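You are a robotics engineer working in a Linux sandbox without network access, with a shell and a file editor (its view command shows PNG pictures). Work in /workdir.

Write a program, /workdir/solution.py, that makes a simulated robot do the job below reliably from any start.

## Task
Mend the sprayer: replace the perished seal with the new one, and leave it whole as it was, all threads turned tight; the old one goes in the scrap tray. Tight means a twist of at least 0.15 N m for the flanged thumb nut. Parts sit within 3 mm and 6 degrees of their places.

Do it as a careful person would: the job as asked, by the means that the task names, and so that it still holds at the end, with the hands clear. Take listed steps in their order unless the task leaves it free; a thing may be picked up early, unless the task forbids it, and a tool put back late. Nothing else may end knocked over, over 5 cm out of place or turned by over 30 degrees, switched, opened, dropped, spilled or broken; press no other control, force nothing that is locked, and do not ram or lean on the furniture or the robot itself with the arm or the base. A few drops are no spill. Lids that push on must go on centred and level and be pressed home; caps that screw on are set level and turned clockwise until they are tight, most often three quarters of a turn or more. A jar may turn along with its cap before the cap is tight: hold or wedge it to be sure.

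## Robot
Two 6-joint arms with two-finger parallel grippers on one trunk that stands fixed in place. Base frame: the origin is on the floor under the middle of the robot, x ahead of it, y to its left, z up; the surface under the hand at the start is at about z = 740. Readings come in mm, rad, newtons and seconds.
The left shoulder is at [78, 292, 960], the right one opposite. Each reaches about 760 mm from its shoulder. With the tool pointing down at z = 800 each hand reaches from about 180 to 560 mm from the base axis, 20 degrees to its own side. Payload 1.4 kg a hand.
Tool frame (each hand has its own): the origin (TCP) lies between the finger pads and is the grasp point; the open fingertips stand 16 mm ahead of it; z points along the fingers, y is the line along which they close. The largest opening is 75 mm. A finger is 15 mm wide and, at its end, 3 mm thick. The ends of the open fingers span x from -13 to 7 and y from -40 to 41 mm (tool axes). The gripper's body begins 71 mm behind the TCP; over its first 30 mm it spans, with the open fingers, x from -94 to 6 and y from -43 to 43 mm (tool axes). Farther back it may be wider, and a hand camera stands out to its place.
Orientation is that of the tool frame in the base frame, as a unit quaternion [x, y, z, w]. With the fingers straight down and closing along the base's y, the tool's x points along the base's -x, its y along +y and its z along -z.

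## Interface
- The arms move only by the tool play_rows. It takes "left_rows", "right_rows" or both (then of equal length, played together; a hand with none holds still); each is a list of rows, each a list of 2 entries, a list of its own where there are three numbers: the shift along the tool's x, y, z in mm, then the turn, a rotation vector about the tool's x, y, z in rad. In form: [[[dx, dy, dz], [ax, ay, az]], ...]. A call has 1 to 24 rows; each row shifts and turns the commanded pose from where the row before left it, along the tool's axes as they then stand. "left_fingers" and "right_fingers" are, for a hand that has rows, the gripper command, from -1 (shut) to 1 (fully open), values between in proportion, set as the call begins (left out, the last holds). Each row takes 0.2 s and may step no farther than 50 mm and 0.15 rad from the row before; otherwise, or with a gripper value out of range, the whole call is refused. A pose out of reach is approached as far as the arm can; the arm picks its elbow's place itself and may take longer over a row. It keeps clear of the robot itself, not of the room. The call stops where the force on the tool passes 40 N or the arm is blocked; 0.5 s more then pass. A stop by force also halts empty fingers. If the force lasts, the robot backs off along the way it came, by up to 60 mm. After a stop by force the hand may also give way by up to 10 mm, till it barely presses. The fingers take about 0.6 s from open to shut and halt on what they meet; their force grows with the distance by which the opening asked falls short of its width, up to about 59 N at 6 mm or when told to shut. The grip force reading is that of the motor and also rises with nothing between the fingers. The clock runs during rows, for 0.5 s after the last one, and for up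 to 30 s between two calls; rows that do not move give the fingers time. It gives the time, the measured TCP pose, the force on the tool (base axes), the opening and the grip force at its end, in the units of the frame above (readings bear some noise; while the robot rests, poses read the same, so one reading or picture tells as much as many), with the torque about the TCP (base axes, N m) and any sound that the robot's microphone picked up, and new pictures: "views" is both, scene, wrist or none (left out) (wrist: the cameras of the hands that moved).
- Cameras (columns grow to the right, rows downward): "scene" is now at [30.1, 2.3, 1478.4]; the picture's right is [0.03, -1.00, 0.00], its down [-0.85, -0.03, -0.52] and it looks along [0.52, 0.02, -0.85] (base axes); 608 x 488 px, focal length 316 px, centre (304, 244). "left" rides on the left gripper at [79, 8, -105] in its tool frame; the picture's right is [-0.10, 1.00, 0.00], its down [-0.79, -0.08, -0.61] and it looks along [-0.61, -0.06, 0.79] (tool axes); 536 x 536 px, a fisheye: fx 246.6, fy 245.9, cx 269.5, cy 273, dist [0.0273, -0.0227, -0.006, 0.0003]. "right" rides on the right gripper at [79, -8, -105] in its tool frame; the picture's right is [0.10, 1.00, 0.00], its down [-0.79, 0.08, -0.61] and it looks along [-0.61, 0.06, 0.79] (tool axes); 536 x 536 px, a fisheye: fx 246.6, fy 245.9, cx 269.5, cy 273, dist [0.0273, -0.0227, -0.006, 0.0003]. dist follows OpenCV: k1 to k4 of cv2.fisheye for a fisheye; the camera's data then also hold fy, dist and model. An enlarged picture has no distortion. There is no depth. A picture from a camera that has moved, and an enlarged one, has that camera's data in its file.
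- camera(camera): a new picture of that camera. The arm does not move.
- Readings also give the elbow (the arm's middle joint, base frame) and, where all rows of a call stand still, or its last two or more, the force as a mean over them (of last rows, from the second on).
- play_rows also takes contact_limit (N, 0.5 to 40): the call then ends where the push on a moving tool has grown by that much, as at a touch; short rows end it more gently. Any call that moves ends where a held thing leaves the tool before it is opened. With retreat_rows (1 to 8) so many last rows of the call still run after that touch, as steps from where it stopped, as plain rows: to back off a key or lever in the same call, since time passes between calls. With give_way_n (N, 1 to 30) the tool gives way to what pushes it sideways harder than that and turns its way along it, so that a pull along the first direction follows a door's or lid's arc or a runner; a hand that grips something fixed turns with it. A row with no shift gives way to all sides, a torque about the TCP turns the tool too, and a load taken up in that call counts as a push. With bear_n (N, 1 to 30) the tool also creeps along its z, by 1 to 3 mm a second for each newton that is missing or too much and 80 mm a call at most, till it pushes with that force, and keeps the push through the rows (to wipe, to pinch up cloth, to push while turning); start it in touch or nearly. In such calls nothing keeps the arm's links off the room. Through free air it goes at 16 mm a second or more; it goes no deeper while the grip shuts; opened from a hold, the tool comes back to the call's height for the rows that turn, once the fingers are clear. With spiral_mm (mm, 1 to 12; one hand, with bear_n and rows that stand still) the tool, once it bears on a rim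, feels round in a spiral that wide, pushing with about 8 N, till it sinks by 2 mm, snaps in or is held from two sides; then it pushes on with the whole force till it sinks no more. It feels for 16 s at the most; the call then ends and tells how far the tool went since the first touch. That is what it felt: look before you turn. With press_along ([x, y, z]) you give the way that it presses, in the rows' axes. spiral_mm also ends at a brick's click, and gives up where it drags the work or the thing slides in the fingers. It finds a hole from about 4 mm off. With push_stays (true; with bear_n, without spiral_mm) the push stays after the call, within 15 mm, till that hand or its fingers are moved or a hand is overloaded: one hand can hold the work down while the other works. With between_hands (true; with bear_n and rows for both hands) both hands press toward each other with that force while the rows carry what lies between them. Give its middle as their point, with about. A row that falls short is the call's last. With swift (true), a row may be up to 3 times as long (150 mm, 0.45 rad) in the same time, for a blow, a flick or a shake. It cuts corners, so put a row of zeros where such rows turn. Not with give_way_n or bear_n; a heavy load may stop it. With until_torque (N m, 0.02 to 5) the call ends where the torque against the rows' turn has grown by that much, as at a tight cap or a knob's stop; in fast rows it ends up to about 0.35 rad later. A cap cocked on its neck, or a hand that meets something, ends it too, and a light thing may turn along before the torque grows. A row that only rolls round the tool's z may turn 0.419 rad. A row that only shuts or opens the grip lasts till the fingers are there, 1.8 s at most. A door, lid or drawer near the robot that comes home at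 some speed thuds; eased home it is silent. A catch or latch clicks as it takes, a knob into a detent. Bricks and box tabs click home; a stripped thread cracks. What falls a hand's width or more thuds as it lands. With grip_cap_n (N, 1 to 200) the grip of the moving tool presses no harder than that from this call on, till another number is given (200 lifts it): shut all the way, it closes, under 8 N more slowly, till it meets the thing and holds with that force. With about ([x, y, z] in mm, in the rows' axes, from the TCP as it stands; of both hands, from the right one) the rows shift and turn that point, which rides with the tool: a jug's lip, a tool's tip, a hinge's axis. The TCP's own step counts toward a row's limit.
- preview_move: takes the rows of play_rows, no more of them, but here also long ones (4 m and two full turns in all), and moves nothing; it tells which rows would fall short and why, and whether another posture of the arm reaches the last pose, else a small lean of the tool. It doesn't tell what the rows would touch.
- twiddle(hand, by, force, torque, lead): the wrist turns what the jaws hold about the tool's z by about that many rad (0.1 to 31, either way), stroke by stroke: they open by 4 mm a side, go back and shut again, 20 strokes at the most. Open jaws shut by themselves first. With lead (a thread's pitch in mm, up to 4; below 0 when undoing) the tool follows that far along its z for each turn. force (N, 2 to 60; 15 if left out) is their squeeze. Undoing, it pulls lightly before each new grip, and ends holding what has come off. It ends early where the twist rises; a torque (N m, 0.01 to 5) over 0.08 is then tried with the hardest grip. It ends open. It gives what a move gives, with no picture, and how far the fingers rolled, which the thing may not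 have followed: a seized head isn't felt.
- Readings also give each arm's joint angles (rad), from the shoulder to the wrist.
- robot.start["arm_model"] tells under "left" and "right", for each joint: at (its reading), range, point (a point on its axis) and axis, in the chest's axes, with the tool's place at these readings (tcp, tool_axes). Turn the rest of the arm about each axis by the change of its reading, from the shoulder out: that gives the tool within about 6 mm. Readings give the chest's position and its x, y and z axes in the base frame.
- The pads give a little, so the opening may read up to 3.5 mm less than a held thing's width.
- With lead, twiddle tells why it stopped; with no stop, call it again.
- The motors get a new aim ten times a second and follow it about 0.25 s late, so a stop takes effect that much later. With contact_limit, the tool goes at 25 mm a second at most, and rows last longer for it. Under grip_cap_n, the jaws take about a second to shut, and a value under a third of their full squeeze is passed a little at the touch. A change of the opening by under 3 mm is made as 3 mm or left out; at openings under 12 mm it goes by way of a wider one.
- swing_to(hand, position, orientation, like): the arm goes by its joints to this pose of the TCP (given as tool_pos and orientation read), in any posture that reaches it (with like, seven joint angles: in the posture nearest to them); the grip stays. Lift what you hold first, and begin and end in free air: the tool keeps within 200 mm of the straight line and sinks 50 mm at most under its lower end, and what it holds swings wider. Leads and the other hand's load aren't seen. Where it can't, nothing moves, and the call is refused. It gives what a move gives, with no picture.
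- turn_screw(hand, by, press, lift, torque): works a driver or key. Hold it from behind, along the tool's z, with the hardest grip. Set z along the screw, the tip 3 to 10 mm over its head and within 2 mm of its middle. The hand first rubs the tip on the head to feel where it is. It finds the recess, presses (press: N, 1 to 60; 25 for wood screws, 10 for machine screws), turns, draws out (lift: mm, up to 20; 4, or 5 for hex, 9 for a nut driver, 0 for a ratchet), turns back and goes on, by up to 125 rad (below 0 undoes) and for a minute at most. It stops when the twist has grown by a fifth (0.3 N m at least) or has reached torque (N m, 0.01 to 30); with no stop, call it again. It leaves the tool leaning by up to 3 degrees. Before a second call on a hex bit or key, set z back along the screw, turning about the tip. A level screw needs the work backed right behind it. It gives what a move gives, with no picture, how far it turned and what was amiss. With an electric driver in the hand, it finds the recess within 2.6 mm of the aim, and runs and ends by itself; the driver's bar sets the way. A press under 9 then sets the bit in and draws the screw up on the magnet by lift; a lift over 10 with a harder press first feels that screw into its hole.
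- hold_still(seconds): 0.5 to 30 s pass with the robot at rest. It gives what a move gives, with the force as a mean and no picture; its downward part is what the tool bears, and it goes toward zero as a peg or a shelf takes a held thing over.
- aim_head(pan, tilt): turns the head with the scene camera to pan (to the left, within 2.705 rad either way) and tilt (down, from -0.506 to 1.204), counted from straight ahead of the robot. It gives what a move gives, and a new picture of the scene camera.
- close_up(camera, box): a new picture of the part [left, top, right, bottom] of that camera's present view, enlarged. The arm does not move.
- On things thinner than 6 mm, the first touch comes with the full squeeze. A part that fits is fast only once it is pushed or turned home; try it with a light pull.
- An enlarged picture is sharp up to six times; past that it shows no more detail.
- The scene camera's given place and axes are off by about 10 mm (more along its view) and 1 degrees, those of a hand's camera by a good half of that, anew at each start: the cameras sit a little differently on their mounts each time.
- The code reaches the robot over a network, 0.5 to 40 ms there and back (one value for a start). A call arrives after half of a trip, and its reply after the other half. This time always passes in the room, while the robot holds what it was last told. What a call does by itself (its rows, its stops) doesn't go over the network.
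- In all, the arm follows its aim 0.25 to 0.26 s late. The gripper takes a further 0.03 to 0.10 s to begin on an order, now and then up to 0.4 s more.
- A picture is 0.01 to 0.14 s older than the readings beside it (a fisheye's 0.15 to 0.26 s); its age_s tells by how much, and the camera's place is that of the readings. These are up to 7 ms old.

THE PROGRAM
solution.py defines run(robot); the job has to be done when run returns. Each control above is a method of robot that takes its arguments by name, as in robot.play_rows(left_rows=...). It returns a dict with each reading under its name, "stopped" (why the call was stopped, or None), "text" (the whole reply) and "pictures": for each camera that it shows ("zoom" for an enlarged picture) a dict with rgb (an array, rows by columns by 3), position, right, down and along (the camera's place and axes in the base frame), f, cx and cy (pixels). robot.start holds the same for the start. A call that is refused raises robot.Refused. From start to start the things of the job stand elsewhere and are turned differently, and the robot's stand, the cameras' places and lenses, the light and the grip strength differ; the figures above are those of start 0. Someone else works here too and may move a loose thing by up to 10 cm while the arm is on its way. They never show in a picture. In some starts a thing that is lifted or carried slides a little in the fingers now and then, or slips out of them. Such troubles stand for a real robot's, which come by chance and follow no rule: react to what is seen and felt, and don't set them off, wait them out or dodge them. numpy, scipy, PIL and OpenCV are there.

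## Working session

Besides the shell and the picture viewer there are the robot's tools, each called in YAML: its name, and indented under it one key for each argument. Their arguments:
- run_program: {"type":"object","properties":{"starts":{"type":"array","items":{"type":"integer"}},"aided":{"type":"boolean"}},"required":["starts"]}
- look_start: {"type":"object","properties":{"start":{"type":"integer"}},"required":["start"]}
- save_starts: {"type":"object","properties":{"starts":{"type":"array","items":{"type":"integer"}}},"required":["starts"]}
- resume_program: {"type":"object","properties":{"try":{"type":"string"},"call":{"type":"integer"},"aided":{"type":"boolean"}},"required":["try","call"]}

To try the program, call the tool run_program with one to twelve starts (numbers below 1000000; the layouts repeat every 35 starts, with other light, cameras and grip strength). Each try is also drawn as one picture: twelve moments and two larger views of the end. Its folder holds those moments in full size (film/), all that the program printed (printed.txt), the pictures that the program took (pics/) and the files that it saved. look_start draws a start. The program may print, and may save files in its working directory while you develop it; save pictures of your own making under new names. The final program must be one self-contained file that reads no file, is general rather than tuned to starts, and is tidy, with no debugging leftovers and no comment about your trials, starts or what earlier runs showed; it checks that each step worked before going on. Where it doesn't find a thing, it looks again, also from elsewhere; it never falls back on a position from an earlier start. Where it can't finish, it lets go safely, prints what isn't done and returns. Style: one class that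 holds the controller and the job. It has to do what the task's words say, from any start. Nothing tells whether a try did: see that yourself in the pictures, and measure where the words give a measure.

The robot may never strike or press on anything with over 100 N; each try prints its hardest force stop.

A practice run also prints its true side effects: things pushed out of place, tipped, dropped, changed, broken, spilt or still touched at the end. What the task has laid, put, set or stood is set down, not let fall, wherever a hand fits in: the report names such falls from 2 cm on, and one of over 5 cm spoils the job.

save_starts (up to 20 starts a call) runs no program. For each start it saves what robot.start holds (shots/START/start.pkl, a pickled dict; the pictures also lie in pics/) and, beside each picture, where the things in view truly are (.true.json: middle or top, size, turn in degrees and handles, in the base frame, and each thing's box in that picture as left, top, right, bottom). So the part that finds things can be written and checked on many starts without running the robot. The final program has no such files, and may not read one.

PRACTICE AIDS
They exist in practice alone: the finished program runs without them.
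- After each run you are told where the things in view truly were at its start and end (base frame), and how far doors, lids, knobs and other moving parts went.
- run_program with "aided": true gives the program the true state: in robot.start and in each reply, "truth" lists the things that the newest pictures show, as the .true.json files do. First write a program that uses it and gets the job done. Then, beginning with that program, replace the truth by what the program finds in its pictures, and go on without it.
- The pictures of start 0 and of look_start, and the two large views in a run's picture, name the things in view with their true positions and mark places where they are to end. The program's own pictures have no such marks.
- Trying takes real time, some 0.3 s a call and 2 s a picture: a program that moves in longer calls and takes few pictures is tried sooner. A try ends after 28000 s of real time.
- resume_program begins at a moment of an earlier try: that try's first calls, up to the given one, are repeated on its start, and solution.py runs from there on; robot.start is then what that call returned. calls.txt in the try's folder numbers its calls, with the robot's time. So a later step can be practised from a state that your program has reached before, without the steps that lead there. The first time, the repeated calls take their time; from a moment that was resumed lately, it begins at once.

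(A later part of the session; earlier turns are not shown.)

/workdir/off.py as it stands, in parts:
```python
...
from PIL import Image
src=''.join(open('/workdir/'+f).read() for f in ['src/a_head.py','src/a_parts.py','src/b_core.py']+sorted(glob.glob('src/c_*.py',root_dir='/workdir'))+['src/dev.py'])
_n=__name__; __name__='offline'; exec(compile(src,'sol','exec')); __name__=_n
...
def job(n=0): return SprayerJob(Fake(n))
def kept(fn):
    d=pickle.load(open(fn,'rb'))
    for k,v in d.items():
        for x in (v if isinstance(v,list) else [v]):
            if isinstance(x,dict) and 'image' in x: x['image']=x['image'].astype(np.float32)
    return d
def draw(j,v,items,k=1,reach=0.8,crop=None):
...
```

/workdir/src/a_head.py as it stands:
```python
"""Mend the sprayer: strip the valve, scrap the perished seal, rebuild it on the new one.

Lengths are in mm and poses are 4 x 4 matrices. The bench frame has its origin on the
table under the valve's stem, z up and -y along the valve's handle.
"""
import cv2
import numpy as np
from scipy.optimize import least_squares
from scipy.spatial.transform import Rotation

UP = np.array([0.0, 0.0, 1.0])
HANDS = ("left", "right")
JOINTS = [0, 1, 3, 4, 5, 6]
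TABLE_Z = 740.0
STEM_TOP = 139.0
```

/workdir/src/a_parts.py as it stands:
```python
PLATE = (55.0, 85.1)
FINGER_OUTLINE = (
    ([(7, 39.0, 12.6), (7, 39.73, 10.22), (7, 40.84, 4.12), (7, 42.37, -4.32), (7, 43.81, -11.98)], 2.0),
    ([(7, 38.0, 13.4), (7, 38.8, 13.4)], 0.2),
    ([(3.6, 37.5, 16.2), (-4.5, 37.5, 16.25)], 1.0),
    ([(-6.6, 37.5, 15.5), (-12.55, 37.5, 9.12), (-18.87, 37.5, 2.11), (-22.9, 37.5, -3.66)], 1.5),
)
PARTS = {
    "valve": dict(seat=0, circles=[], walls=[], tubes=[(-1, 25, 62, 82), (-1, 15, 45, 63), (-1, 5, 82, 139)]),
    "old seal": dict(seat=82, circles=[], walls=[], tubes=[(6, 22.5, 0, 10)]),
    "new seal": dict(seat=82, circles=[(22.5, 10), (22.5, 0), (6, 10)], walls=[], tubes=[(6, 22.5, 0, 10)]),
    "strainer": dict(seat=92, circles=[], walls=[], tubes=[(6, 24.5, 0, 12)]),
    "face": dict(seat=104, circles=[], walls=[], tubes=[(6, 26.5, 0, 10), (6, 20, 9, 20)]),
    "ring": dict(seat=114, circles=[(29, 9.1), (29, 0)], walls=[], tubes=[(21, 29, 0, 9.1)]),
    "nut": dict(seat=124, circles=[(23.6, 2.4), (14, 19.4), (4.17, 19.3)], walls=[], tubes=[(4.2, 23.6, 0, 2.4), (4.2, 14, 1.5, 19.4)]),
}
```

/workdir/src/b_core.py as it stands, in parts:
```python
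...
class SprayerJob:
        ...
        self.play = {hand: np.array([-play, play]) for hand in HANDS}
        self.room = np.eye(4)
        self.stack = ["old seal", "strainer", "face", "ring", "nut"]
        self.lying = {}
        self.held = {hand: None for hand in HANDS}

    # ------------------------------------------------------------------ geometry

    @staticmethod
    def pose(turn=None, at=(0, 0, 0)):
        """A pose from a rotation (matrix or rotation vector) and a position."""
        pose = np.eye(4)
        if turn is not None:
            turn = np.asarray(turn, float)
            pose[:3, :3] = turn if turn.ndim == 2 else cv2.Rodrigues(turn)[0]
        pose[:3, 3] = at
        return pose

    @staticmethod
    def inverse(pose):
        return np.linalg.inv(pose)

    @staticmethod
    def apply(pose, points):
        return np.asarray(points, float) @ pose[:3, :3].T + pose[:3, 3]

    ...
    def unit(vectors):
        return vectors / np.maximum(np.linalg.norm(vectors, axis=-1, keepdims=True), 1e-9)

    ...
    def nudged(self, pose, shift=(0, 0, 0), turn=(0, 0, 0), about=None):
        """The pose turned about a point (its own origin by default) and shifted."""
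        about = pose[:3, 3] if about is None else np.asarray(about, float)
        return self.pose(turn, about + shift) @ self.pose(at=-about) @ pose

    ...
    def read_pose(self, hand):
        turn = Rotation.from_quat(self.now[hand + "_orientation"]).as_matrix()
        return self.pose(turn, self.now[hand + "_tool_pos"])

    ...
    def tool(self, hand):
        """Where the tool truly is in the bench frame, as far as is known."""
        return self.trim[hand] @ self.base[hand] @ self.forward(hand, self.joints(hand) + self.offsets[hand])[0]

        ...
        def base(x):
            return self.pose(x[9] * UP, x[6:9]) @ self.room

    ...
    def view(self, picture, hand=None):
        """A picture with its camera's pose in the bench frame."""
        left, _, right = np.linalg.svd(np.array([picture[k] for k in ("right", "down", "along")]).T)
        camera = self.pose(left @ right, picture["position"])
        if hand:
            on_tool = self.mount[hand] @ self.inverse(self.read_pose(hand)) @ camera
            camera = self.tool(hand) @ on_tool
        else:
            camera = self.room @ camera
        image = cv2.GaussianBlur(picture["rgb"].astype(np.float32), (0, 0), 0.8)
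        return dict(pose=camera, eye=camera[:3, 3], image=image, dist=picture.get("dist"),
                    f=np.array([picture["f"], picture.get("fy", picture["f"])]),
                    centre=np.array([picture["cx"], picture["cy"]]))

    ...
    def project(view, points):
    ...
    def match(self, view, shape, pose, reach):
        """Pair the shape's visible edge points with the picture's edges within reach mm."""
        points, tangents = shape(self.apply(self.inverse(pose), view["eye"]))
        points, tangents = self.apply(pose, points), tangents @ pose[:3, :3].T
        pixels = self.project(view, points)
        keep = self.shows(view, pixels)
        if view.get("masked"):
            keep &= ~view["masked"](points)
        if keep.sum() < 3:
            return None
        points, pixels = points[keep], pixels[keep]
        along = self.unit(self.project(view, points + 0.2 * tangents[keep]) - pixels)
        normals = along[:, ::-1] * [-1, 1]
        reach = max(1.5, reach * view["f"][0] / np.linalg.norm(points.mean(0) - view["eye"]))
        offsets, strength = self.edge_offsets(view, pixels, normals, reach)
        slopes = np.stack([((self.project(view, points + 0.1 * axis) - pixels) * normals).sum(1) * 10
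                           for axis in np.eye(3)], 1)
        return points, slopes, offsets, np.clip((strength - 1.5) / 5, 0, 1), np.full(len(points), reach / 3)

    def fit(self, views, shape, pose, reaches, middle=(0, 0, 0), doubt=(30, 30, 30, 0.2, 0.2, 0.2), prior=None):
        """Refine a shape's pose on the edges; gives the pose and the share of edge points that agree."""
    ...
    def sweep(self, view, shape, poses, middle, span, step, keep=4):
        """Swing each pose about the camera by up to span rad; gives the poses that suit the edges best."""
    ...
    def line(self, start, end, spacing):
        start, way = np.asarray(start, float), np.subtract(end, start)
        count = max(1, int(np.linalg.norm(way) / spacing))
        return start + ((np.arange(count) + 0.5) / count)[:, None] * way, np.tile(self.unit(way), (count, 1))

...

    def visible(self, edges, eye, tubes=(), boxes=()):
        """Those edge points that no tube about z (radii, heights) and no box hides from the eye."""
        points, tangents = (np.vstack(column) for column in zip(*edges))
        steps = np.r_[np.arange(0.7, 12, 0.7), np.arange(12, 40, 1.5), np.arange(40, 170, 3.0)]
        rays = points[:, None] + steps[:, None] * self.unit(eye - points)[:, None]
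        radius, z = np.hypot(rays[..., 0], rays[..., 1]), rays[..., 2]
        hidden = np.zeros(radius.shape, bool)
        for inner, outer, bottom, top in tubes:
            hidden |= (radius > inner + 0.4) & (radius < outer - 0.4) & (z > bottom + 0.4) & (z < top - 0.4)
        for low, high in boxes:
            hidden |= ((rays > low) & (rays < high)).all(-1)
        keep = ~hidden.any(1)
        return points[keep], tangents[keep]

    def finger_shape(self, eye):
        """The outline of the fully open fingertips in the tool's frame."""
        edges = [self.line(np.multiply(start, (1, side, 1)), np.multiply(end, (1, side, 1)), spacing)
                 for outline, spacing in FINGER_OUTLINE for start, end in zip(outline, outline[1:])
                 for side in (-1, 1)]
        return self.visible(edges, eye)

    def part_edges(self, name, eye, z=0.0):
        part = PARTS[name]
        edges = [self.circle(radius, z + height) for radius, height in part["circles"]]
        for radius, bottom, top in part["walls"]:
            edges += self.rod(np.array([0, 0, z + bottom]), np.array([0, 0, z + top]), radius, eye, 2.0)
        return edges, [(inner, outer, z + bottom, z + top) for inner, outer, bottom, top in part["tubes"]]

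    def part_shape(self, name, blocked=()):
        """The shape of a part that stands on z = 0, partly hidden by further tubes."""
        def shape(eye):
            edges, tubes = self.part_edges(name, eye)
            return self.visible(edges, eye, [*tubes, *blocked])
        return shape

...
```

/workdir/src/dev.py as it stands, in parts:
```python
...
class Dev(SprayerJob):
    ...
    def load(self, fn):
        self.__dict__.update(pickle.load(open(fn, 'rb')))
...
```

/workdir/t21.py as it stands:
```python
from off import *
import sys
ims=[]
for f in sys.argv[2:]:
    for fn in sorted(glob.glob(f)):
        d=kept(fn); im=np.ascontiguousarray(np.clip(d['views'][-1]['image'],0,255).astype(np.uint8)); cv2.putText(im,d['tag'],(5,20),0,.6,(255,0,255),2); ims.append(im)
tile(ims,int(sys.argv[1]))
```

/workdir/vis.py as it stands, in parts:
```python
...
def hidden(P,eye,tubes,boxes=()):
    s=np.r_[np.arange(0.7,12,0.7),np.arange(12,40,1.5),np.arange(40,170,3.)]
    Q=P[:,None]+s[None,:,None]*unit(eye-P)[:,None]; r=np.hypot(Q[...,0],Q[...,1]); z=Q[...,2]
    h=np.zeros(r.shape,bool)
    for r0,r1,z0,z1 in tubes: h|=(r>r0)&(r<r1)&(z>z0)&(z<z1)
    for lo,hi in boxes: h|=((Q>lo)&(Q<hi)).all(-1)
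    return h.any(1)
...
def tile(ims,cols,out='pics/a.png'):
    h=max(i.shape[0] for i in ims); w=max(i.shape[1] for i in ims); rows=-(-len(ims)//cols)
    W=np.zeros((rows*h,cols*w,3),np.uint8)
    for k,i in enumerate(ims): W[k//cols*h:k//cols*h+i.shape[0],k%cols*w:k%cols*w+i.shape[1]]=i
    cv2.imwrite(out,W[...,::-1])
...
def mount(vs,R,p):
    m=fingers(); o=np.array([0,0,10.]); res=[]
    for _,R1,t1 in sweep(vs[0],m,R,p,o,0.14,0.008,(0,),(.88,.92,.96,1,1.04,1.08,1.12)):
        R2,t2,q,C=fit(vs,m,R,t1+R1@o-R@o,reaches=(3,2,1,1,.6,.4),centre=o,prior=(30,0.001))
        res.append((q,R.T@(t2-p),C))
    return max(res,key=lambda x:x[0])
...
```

View /workdir/pics/a.png

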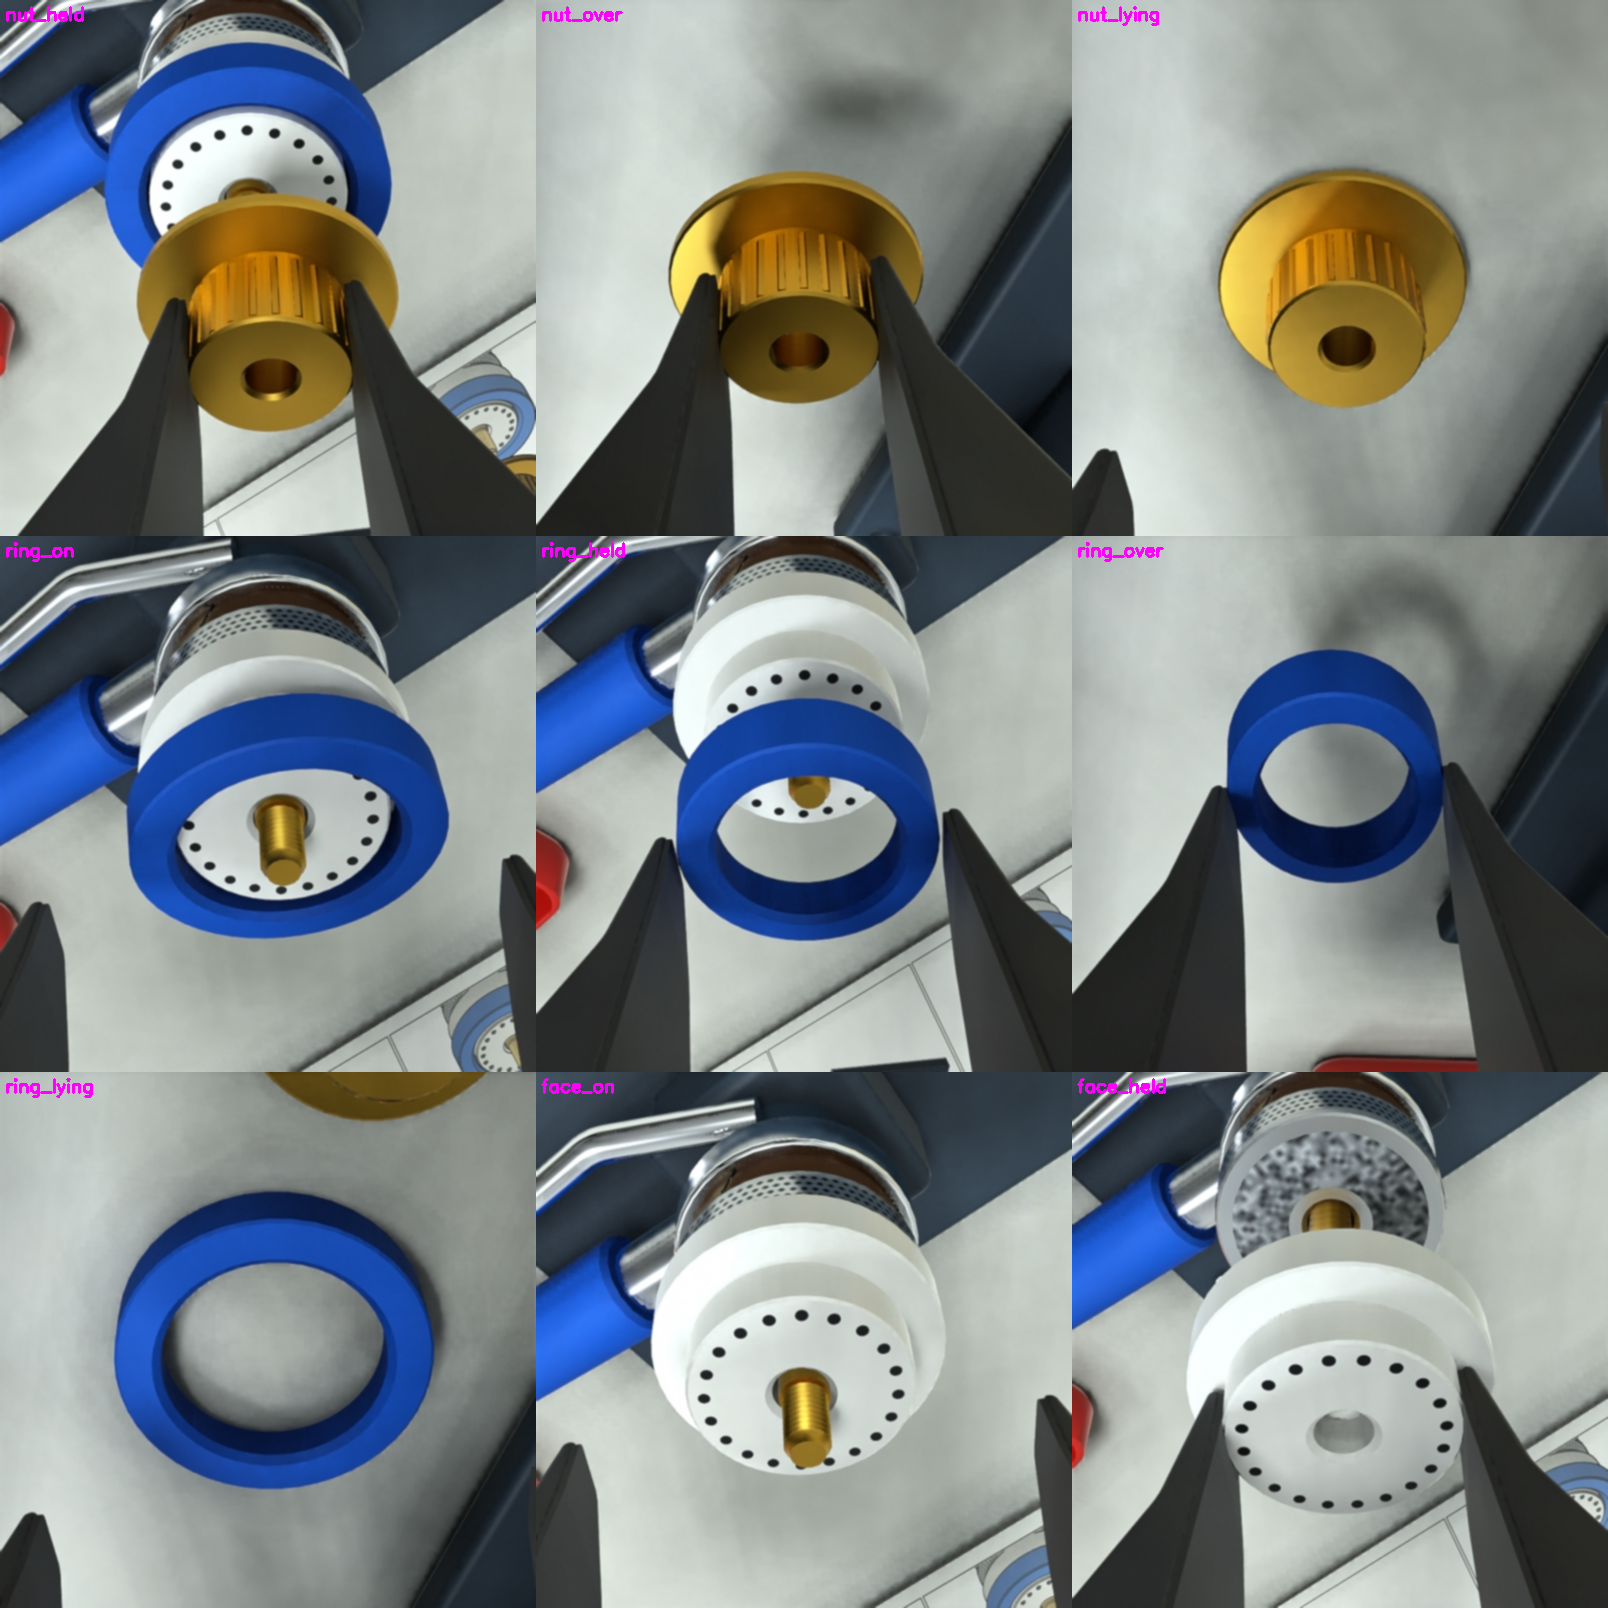

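```bash
cd /workdir; python3 - <<'E'
from off import *
for fn in sorted(glob.glob('runs/012_start14/k/*')):
    d=pickle.load(open(fn,'rb')); t=d['truth']
    print(fn[-24:], d['tool'][:3,3], {k[:5]+k[-3:]:(t[k]['centre'],t[k]['tilt'],t[k]['size']) for k in ('bumper ring',)}, t['spray face']['centre'], t['flanged thumb nut']['centre'])
E
python3 t21.py 3 'runs/012_start14/k/*ring_high*' 'runs/012_start14/k/*face_ly*' 'runs/012_start14/k/*strainer_on*' 'runs/012_start14/k/*strainer_held*' 'runs/012_start14/k/*strainer_ly*' 'runs/012_start14/k/*seal_on*' 'runs/012_start14/k/*seal_held*' 'runs/012_start14/k/*seal_ly*' 'runs/012_start14/k/*bare_low*'
```

```text
rt14/k/0179_nut_held.pkl [ -3.17   4.75 176.27] {'bumpeing': ([365.0, 111.0, 859.0], 0, [58.0, 58.0, 10.0])} [365.0, 111.0, 854.0] [367.0, 112.0, 902.0]
rt14/k/0183_nut_over.pkl [-112.2    62.38   64.12] {'bumpeing': ([365.0, 111.0, 859.0], 0, [58.0, 58.0, 10.0])} [365.0, 111.0, 854.0] [255.0, 168.0, 791.0]
t14/k/0197_nut_lying.pkl [-109.51   60.83   63.69] {'bumpeing': ([368.0, 110.0, 864.0], 13, [58.0, 58.0, 10.0])} [366.0, 111.0, 854.0] [256.0, 167.0, 750.0]
t14/k/0201_ring_high.pkl [ -1.21   0.36 193.44] {'bumpeing': ([368.0, 110.0, 864.0], 13, [58.0, 58.0, 10.0])} [366.0, 111.0, 854.0] [256.0, 167.0, 750.0]
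art14/k/0205_ring_on.pkl [ -1.68   0.91 160.89] {'bumpeing': ([368.0, 110.0, 864.0], 13, [58.0, 58.0, 10.0])} [366.0, 111.0, 854.0] [256.0, 167.0, 750.0]
t14/k/0213_ring_held.pkl [ -1.92  -0.77 166.03] {'bumpeing': ([366.0, 110.0, 890.0], 10, [58.0, 58.0, 10.0])} [365.0, 111.0, 854.0] [256.0, 167.0, 750.0]
t14/k/0217_ring_over.pkl [-111.37   -7.26   57.67] {'bumpeing': ([257.0, 102.0, 780.0], 10, [58.0, 58.0, 10.0])} [365.0, 111.0, 854.0] [256.0, 167.0, 750.0]
14/k/0228_ring_lying.pkl [-107.12   -6.91   64.5 ] {'bumpeing': ([258.0, 100.0, 745.0], 0, [58.0, 58.0, 10.0])} [365.0, 111.0, 854.0] [256.0, 167.0, 750.0]
t14/k/0232_face_high.pkl [ -1.52   0.81 191.11] {'bumpeing': ([258.0, 100.0, 745.0], 0, [58.0, 58.0, 10.0])} [365.0, 111.0, 854.0] [256.0, 167.0, 750.0]
art14/k/0235_face_on.pkl [ -1.26   1.01 151.23] {'bumpeing': ([258.0, 100.0, 745.0], 0, [58.0, 58.0, 10.0])} [365.0, 111.0, 854.0] [256.0, 167.0, 750.0]
t14/k/0243_face_held.pkl [ -2.23   2.48 174.97] {'bumpeing': ([258.0, 100.0, 745.0], 0, [58.0, 58.0, 10.0])} [365.0, 111.0, 899.0] [256.0, 167.0, 750.0]
t14/k/0247_face_over.pkl [-106.93  -78.83   67.59] {'bumpeing': ([258.0, 100.0, 745.0], 0, [58.0, 58.0, 10.0])} [258.0, 31.0, 791.0] [256.0, 167.0, 750.0]
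14/k/0257_face_lying.pkl [-110.03  -79.14   59.16] {'bumpeing': ([258.0, 100.0, 745.0], 0, [58.0, 58.0, 10.0])} [256.0, 32.0, 750.0] [256.0, 167.0, 750.0]
k/0261_strainer_high.pkl [ -5.04   1.53 194.59] {'bumpeing': ([258.0, 100.0, 745.0], 0, [58.0, 58.0, 10.0])} [256.0, 32.0, 750.0] [256.0, 167.0, 750.0]
4/k/0264_strainer_on.pkl [  0.5    1.12 140.02] {'bumpeing': ([258.0, 100.0, 745.0], 0, [58.0, 58.0, 10.0])} [256.0, 32.0, 750.0] [256.0, 167.0, 750.0]
k/0272_strainer_held.pkl [ -0.4    2.24 167.31] {'bumpeing': ([258.0, 100.0, 745.0], 0, [58.0, 58.0, 10.0])} [256.0, 32.0, 750.0] [256.0, 167.0, 750.0]
k/0276_strainer_over.pkl [-110.45 -148.21   56.99] {'bumpeing': ([258.0, 100.0, 745.0], 0, [58.0, 58.0, 10.0])} [256.0, 32.0, 750.0] [256.0, 167.0, 750.0]
/0286_strainer_lying.pkl [-110.3  -147.37   58.16] {'bumpeing': ([258.0, 100.0, 745.0], 0, [58.0, 58.0, 10.0])} [256.0, 32.0, 750.0] [256.0, 167.0, 750.0]
k/0290_old seal_high.pkl [ -3.5   -2.25 195.44] {'bumpeing': ([258.0, 100.0, 745.0], 0, [58.0, 58.0, 10.0])} [256.0, 32.0, 750.0] [256.0, 167.0, 750.0]
4/k/0293_old seal_on.pkl [ -0.2    1.14 129.97] {'bumpeing': ([258.0, 100.0, 745.0], 0, [58.0, 58.0, 10.0])} [256.0, 32.0, 750.0] [256.0, 167.0, 750.0]
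k/0302_old seal_held.pkl [ -1.68   1.51 167.26] {'bumpeing': ([258.0, 100.0, 745.0], 0, [58.0, 58.0, 10.0])} [256.0, 32.0, 750.0] [256.0, 167.0, 750.0]
k/0306_old seal_over.pkl [-87.5  122.68  59.31] {'bumpeing': ([258.0, 100.0, 745.0], 0, [58.0, 58.0, 10.0])} [256.0, 32.0, 750.0] [256.0, 167.0, 750.0]
/0317_old seal_lying.pkl [-84.75 121.34  63.01] {'bumpeing': ([258.0, 100.0, 745.0], 0, [58.0, 58.0, 10.0])} [256.0, 32.0, 750.0] [256.0, 167.0, 750.0]
t14/k/0321_bare_high.pkl [ -2.23  -0.45 190.45] {'bumpeing': ([258.0, 100.0, 745.0], 0, [58.0, 58.0, 10.0])} [256.0, 32.0, 750.0] [256.0, 167.0, 750.0]
rt14/k/0325_bare_low.pkl [ -4.54  -2.28 156.48] {'bumpeing': ([258.0, 100.0, 745.0], 0, [58.0, 58.0, 10.0])} [256.0, 32.0, 750.0] [256.0, 167.0, 750.0]
```

View /workdir/pics/a.png

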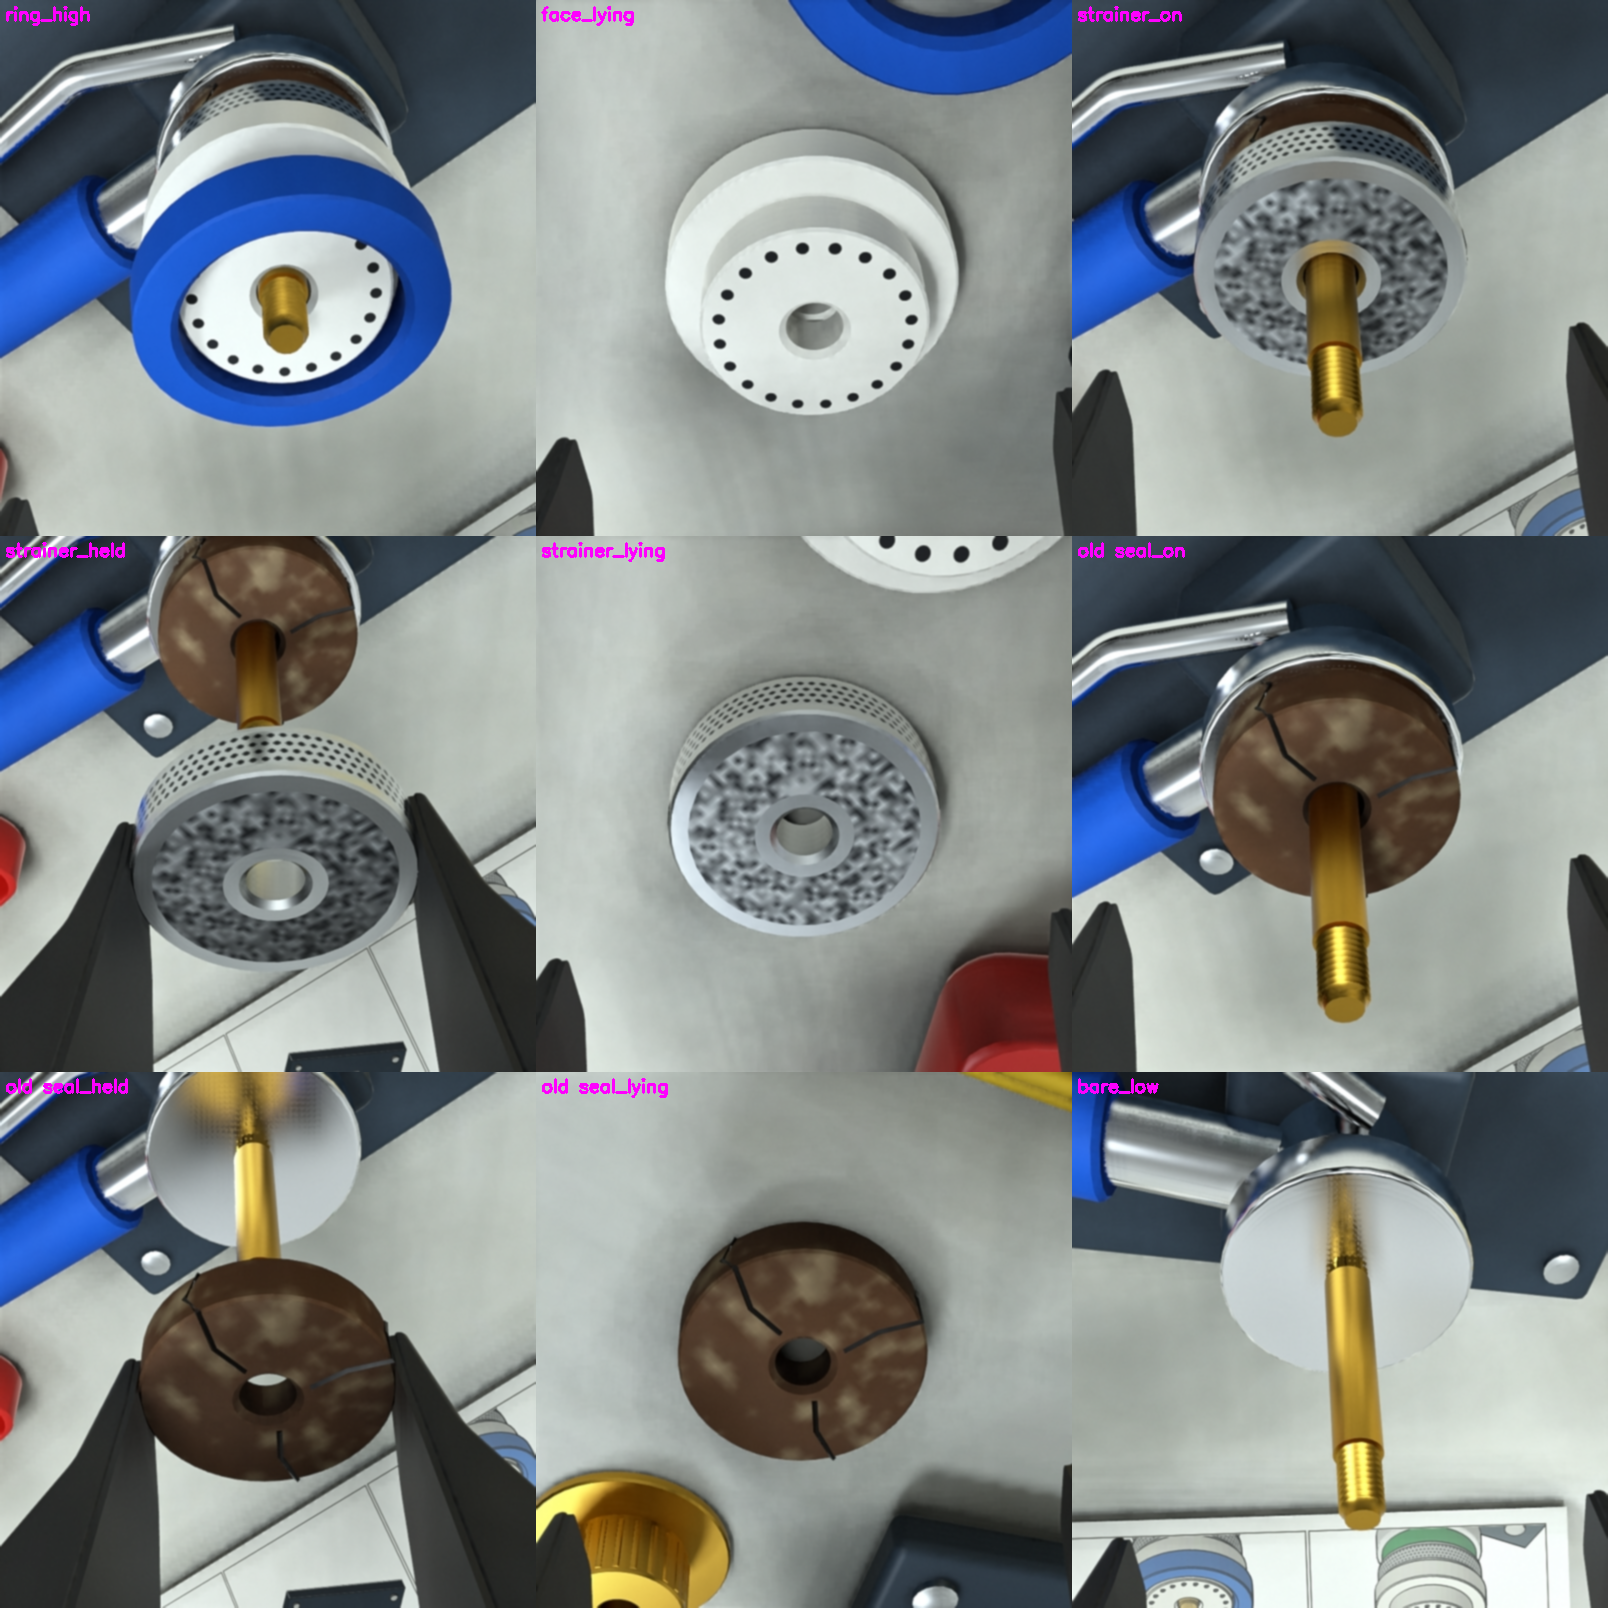

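```bash
cd /workdir; ls runs/012_start14/film runs/012_start14/; ls runs/012_start14/pics | head -12; python3 -c "
from PIL import Image; import glob
for f in sorted(glob.glob('runs/012_start14/film/*'))[:3]: print(f,Image.open(f).size)"
```

```text
runs/012_start14/:
calls.txt
dbg.txt
face.pkl
film
film.png
k
oldseal.pkl
pics
printed.txt
ring.pkl
solution.py
state.pkl
strainer.pkl

runs/012_start14/film:
00_70s.png
01_93s.png
02_115s.png
03_129s.png
04_152s.png
05_182s.png
06_219s.png
07_261s.png
08_310s.png
09_343s.png
10_406s.png
11_474s.png
210_zoom.json
210_zoom.png
214_left.json
214_left.png
215_zoom.json
215_zoom.png
218_left.json
218_left.png
219_zoom.json
219_zoom.png
233_left.json
233_left.png
runs/012_start14/film/00_70s.png (640, 400)
runs/012_start14/film/01_93s.png (640, 400)
runs/012_start14/film/02_115s.png (640, 400)
```

View /workdir/runs/012_start14/film.png

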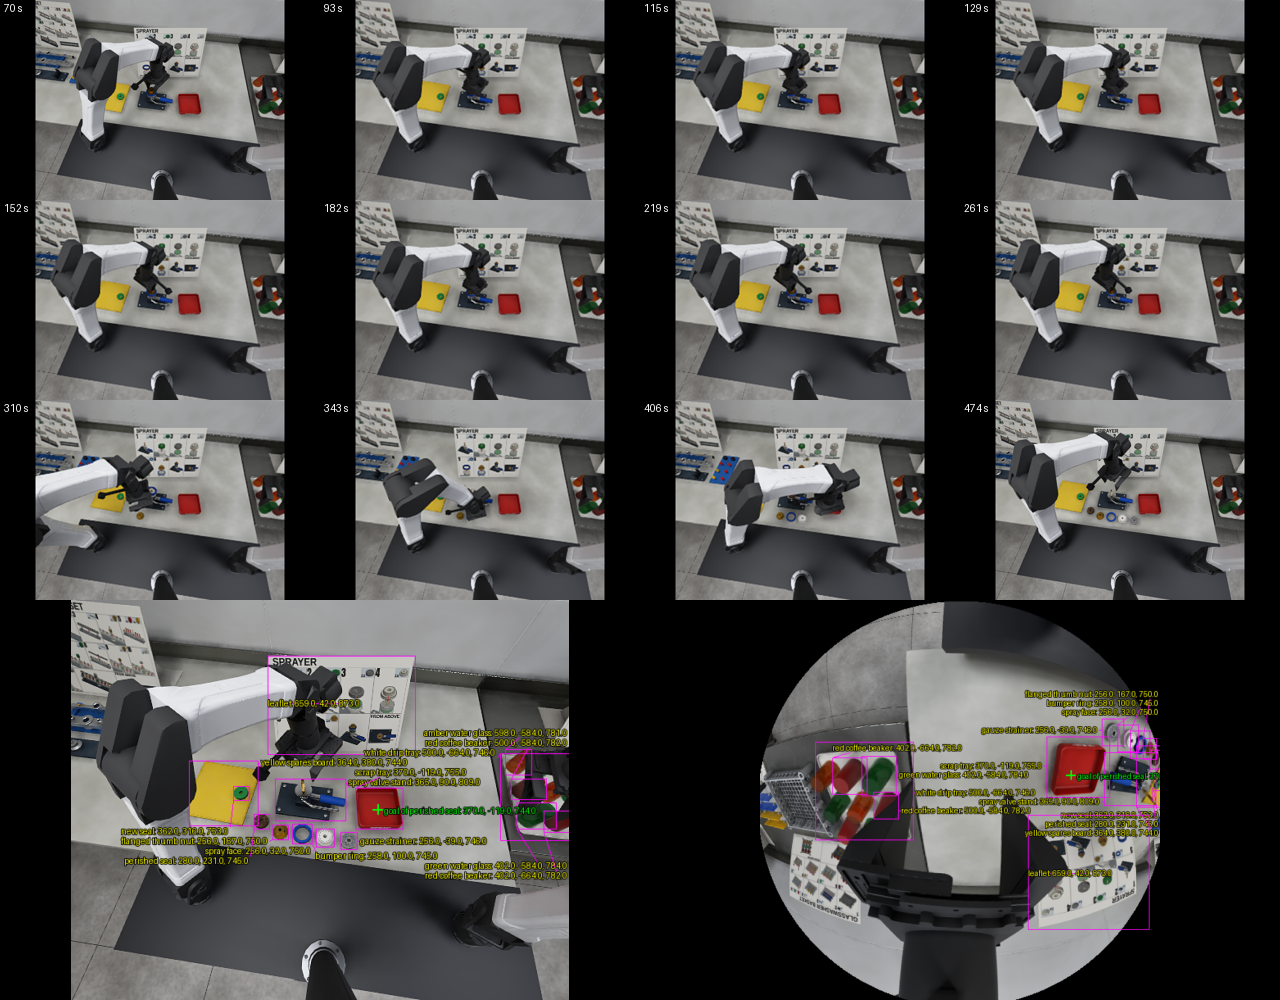

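```bash
cd /workdir; cat > t22.py <<'E'
from off import *
ims=[]
for s,h in ((14,'right'),(14,'left'),(13,'left'),(0,'right'),(4,'right'),(17,'right')):
    j=job(s); j.room=j.base['left']; v=j.view(j.now['pictures']['scene']); T=j.tool(h); k=4
    im=cv2.resize(np.clip(np.sqrt(j.now['pictures']['scene']['rgb']/255.)*330-30,0,255).astype(np.uint8),None,fx=k,fy=k,interpolation=cv2.INTER_CUBIC)
    def L(a,b,c):
        p=(j.project(v,j.apply(T,[a,b]))*k).astype(int); cv2.line(im,tuple(map(int,p[0])),tuple(map(int,p[1])),c,1)
    for z in (-71,):
        C=[(-94,-43,z),(6,-43,z),(6,43,z),(-94,43,z)]
        for a,b in zip(C,C[1:]+C[:1]): L(a,b,(255,0,0))
    L((0,-37.5,16),(0,37.5,16),(0,255,0))
    c=(j.project(v,j.apply(T,(-30,0,-70)))*k).astype(int); im=cv2.copyMakeBorder(im,300,300,300,300,0)
    ims.append(im[c[1]+30:c[1]+570,c[0]+30:c[0]+570])
tile(ims,3)
E
python3 t22.py
```

```text
(no output)
```

View /workdir/pics/a.png

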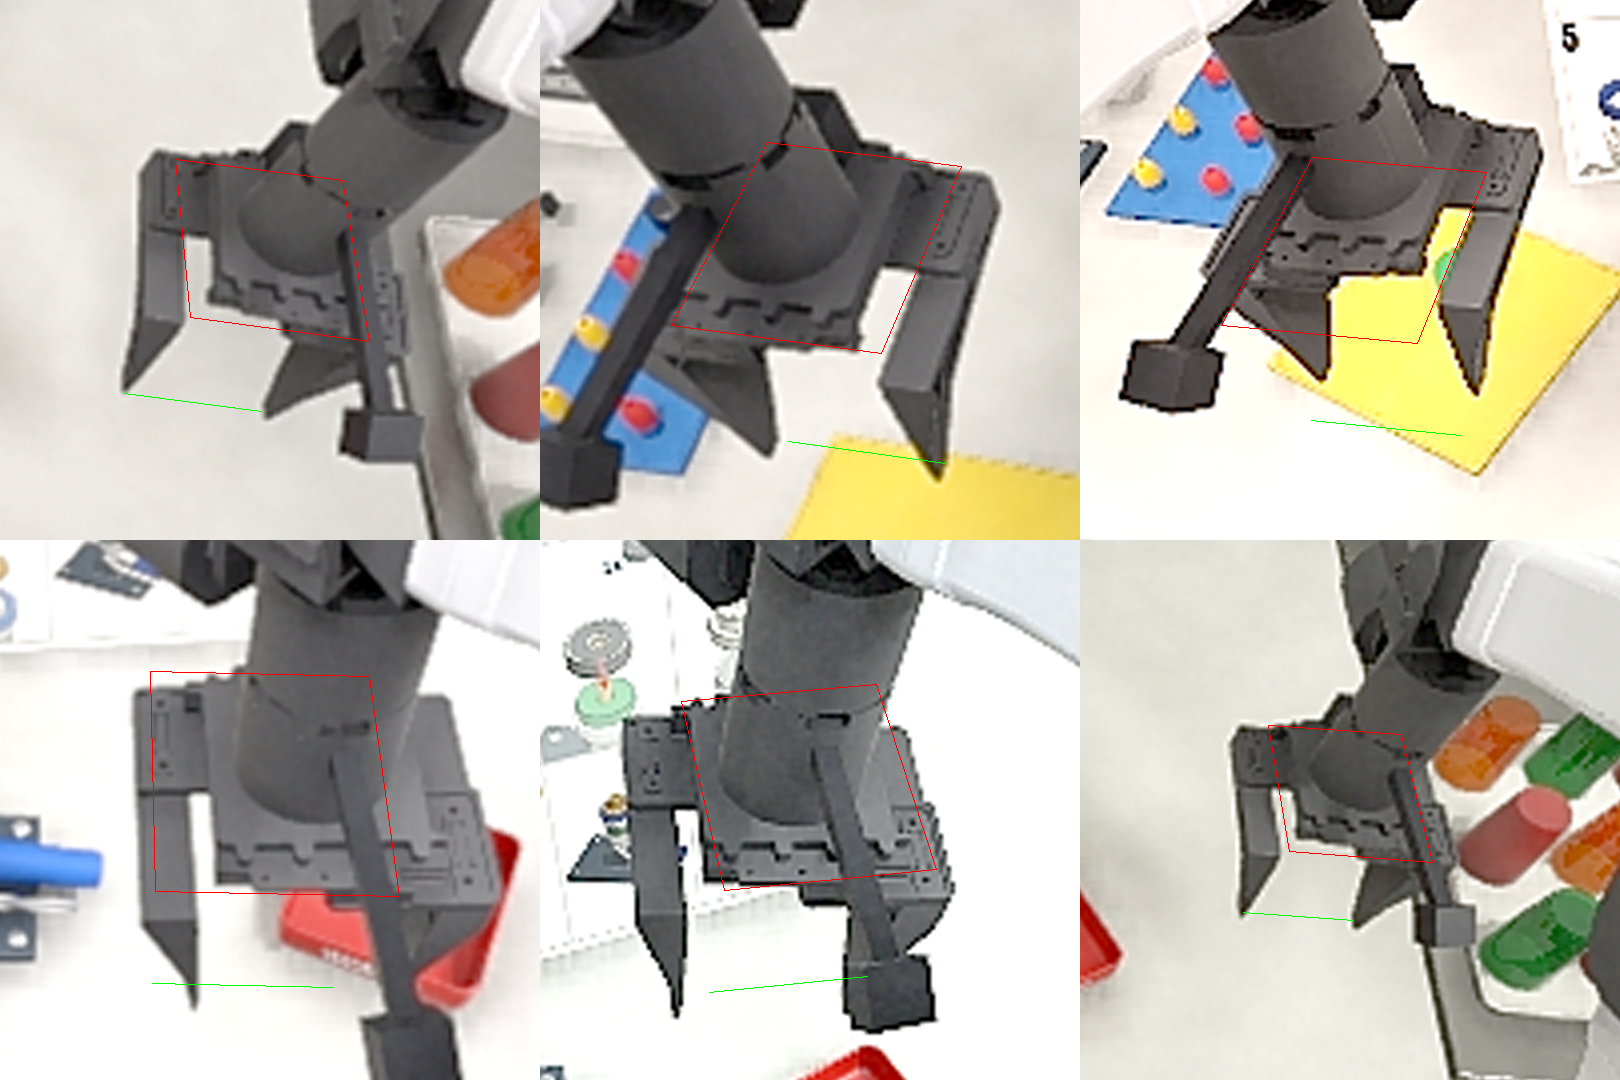

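```bash
cd /workdir; python3 - <<'E'
import re
s=open('src/b_core.py').read()
old=s[s.index('    def visible(self, edges'):s.index('    def finger_shape')]
new='''    def hidden(self, points, eye, tubes=(), boxes=()):
        """Which points a tube about z (radii, heights) or a box hides from the eye."""
        steps = np.r_[np.arange(0.7, 12, 0.7), np.arange(12, 40, 1.5), np.arange(40, 170, 3.0)]
        rays = points[:, None] + steps[:, None] * self.unit(eye - points)[:, None]
        radius, z = np.hypot(rays[..., 0], rays[..., 1]), rays[..., 2]
        inside = np.zeros(radius.shape, bool)
        for inner, outer, bottom, top in tubes:
            inside |= (radius > inner + 0.4) & (radius < outer - 0.4) & (z > bottom + 0.4) & (z < top - 0.4)
        for low, high in boxes:
            inside |= ((rays > low) & (rays < high)).all(-1)
        return inside.any(1)

    def visible(self, edges, eye, tubes=(), boxes=()):
        points, tangents = (np.vstack(column) for column in zip(*edges))
        keep = ~self.hidden(points, eye, tubes, boxes)
        return points[keep], tangents[keep]

'''
s=s.replace(old,new)
s=s.replace('''        if view.get("masked"):
            keep &= ~view["masked"](points)
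''','''        for place, tubes, boxes in view["solids"]:
            local = self.inverse(view["pose"] @ place)
            keep &= ~self.hidden(self.apply(local, points), self.apply(local, view["eye"]), tubes, boxes)
''')
s=s.replace('''        if hand:
            on_tool = self.mount[hand] @ self.inverse(self.read_pose(hand)) @ camera
            camera = self.tool(hand) @ on_tool
''','''        solids = []
        if hand:
            on_tool = self.mount[hand] @ self.inverse(self.read_pose(hand)) @ camera
            camera = self.tool(hand) @ on_tool
            solids.append((self.inverse(on_tool), (), self.hand_boxes(self.now[hand + "_grip_width"])))
''')
s=s.replace('''dist=picture.get("dist"),
''','''dist=picture.get("dist"), solids=solids,
''')
s=s.replace('''    def part_edges(self''','''    @staticmethod
    def hand_boxes(opening):
        """Boxes in the tool's frame that hold the fingers and the gripper's body."""
        boxes = [((-95, -45, -150), (8, 45, -68))]
        for back, top, bottom, thick in ((-10, 8, 16.5, 4), (-24, -4, 10, 6), (-45, -24, -4, 12), (-95, -90, -24, 28)):
            inner, outer = opening / 2 + 0.5, opening / 2 + thick
            boxes += [((back, inner, top), (7.5, outer, bottom)), ((back, -outer, top), (7.5, -inner, bottom))]
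        return boxes

    def part_edges(self''')
open('src/b_core.py','w').write(s)
s=open('off.py').read()
s=s.replace("x['image']=x['image'].astype(np.float32)","x['image']=x['image'].astype(np.float32); x.setdefault('solids',[])")
open('off.py','w').write(s)
E
cat > src/a_parts.py <<'E'

PLATE = (55.0, 85.1)
FINGER_OUTLINE = (
    ([(7, 39.0, 12.6), (7, 39.73, 10.22), (7, 40.84, 4.12), (7, 42.37, -4.32), (7, 43.81, -11.98)], 2.0),
    ([(7, 38.0, 13.4), (7, 38.8, 13.4)], 0.2),
    ([(3.6, 37.5, 16.2), (-4.5, 37.5, 16.25)], 1.0),
    ([(-6.6, 37.5, 15.5), (-12.55, 37.5, 9.12), (-18.87, 37.5, 2.11), (-22.9, 37.5, -3.66)], 1.5),
)
PARTS = {
    "valve": dict(seat=0, circles=[(24.5, 82), (3.1, 139)], walls=[(4.3, 84, 123), (3.9, 125, 137.5)],
                  tubes=[(-1, 24.5, 62, 82), (-1, 15, 45, 63), (-1, 4.3, 81, 124), (-1, 3.3, 123, 139)]),
    "old seal": dict(seat=82, circles=[(22.5, 9.5), (22.5, 0.5), (5, 8.8)], walls=[], tubes=[(5, 22.5, 0, 9.5)]),
    "new seal": dict(seat=82, circles=[(22.5, 9.5), (22.5, 0.5), (5, 8.8)], walls=[], tubes=[(5, 22.5, 0, 9.5)]),
    "strainer": dict(seat=92, circles=[(24.5, 11.5), (24.5, 0.5), (21.3, 12), (8.7, 12), (5, 10.8)], walls=[], tubes=[(5, 24.5, 0, 11.5)]),
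    "face": dict(seat=104, circles=[(26.5, 9.5), (26.5, 0.5), (20, 19.5), (20, 10), (5, 18.8)], walls=[], tubes=[(5, 26.5, 0, 9.5), (5, 20, 9, 19.5)]),
    "ring": dict(seat=114, circles=[(29, 9.1), (29, 0.5), (20.6, 8.5), (20.6, 1)], walls=[], tubes=[(20.6, 29, 0, 9.1)]),
    "nut": dict(seat=124, circles=[(23.6, 2.4), (14, 19.4), (4.17, 19.3), (23.6, 0.4)], walls=[], tubes=[(4.2, 23.6, 0, 2.4), (4.2, 14, 1.5, 19.4)]),
}
E
cat > t23.py <<'E'
from off import *
j=job(14); NM={'nut':'flanged thumb nut','ring':'bumper ring','face':'spray face','strainer':'gauze strainer','old seal':'perished seal'}
W={'nut':27,'ring':40,'face':39,'strainer':48,'old seal':43}
items=[]; ims=[]
for fn in sorted(glob.glob('runs/012_start14/k/*')):
    d=kept(fn); name,kind=d['tag'].split('_'); v=d['views'][1]
    if name=='bare': name='valve'
    if name=='ring' and kind!='lying': continue
    w=W[name] if kind in('held','over') else 75
    v['solids']=[(j.inverse(v['pose'])@d['tool'],(),j.hand_boxes(w))]
    if name=='valve': g=np.eye(4); mid=100*UP
    else:
        t=d['truth'][NM[name]]; g=j.pose(at=np.array(t['centre'])-[365,111,740+t['size'][2]/2]); mid=8*UP
    on=kind in('on','high') and name!='valve'
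    sh=j.part_shape(name,[(-1,4.8,0,139-PARTS[name]['seat'])] if on else ())
    best=max((j.fit([v],sh,x,(2,1.5,1,.6,.4),mid,(30,30,30,.05,.05,.01)) for x in j.sweep(v,sh,[j.nudged(g,j.unit(j.apply(g,mid)-v['eye'])*k) for k in (-6,-3,0,3,6)],mid,.05,.004,3)),key=lambda f:f[1])
    T,q=best; print(d['tag'],T[:3,3]-g[:3,3],np.degrees(T[:2,2]),round(q,2))
    items.append((name,on,v,T,mid)); im=draw(j,v,[(sh,T)],1,.5); ims.append(im[100:500,60:480])
pickle.dump([(n,o,dict(v,image=v['image'].astype(np.float16)),T,m) for n,o,v,T,m in items],open('items.pkl','wb'))
tile(ims,4+1)
E
python3 t23.py
```

```text
nut_held [ 0.93  0.02 -0.5 ] [-0.72  0.05] 0.88
nut_over [ 0.34 -2.4  -2.57] [ 0.   -0.76] 0.77
nut_lying [ 1.29 -3.4  -4.27] [0.25 1.96] 0.77
ring_lying [ 0.33  0.47 -0.07] [-0.13  0.73] 0.9
face_high [-0.81 -0.04  0.42] [ 0.64 -0.39] 0.88
face_on [-0.96 -0.02  0.45] [ 0.35 -0.29] 0.89
face_held [-1.12  1.62 -0.79] [-0.01 -0.5 ] 0.89
face_over [ 0.37 -0.56 -0.82] [ 0.16 -0.24] 0.93
face_lying [ 0.58 -0.8  -2.32] [-0.27  0.13] 0.93
strainer_high [-1.38  0.28 -1.66] [1.18 0.94] 0.67
strainer_on [-0.14 -0.05 -1.15] [0.43 0.11] 0.67
strainer_held [ 1.19 -0.9  -2.24] [ 0.18 -0.26] 0.67
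strainer_over [-0.13 -1.31 -2.68] [-1.3  -0.04] 0.65
strainer_lying [ 1.53 -2.44 -6.36] [-0.83  0.41] 0.76
old seal_high [-0.3  -0.49 -1.03] [-0.34  0.14] 0.9
old seal_on [ 0.13 -0.41 -0.71] [ 0.18 -0.04] 0.83
old seal_held [ 1.87 -0.83 -3.13] [-1.1   0.69] 0.95
old seal_over [ 0.19 -2.27 -3.56] [-1.14  0.65] 0.94
old seal_lying [-0.14 -1.13 -1.74] [0.12 0.35] 0.97
bare_high [-1.59  1.19  3.4 ] [-0.24 -0.11] 0.86
bare_low [-2.26 -0.27  1.18] [ 0.1  -0.15] 0.91
```

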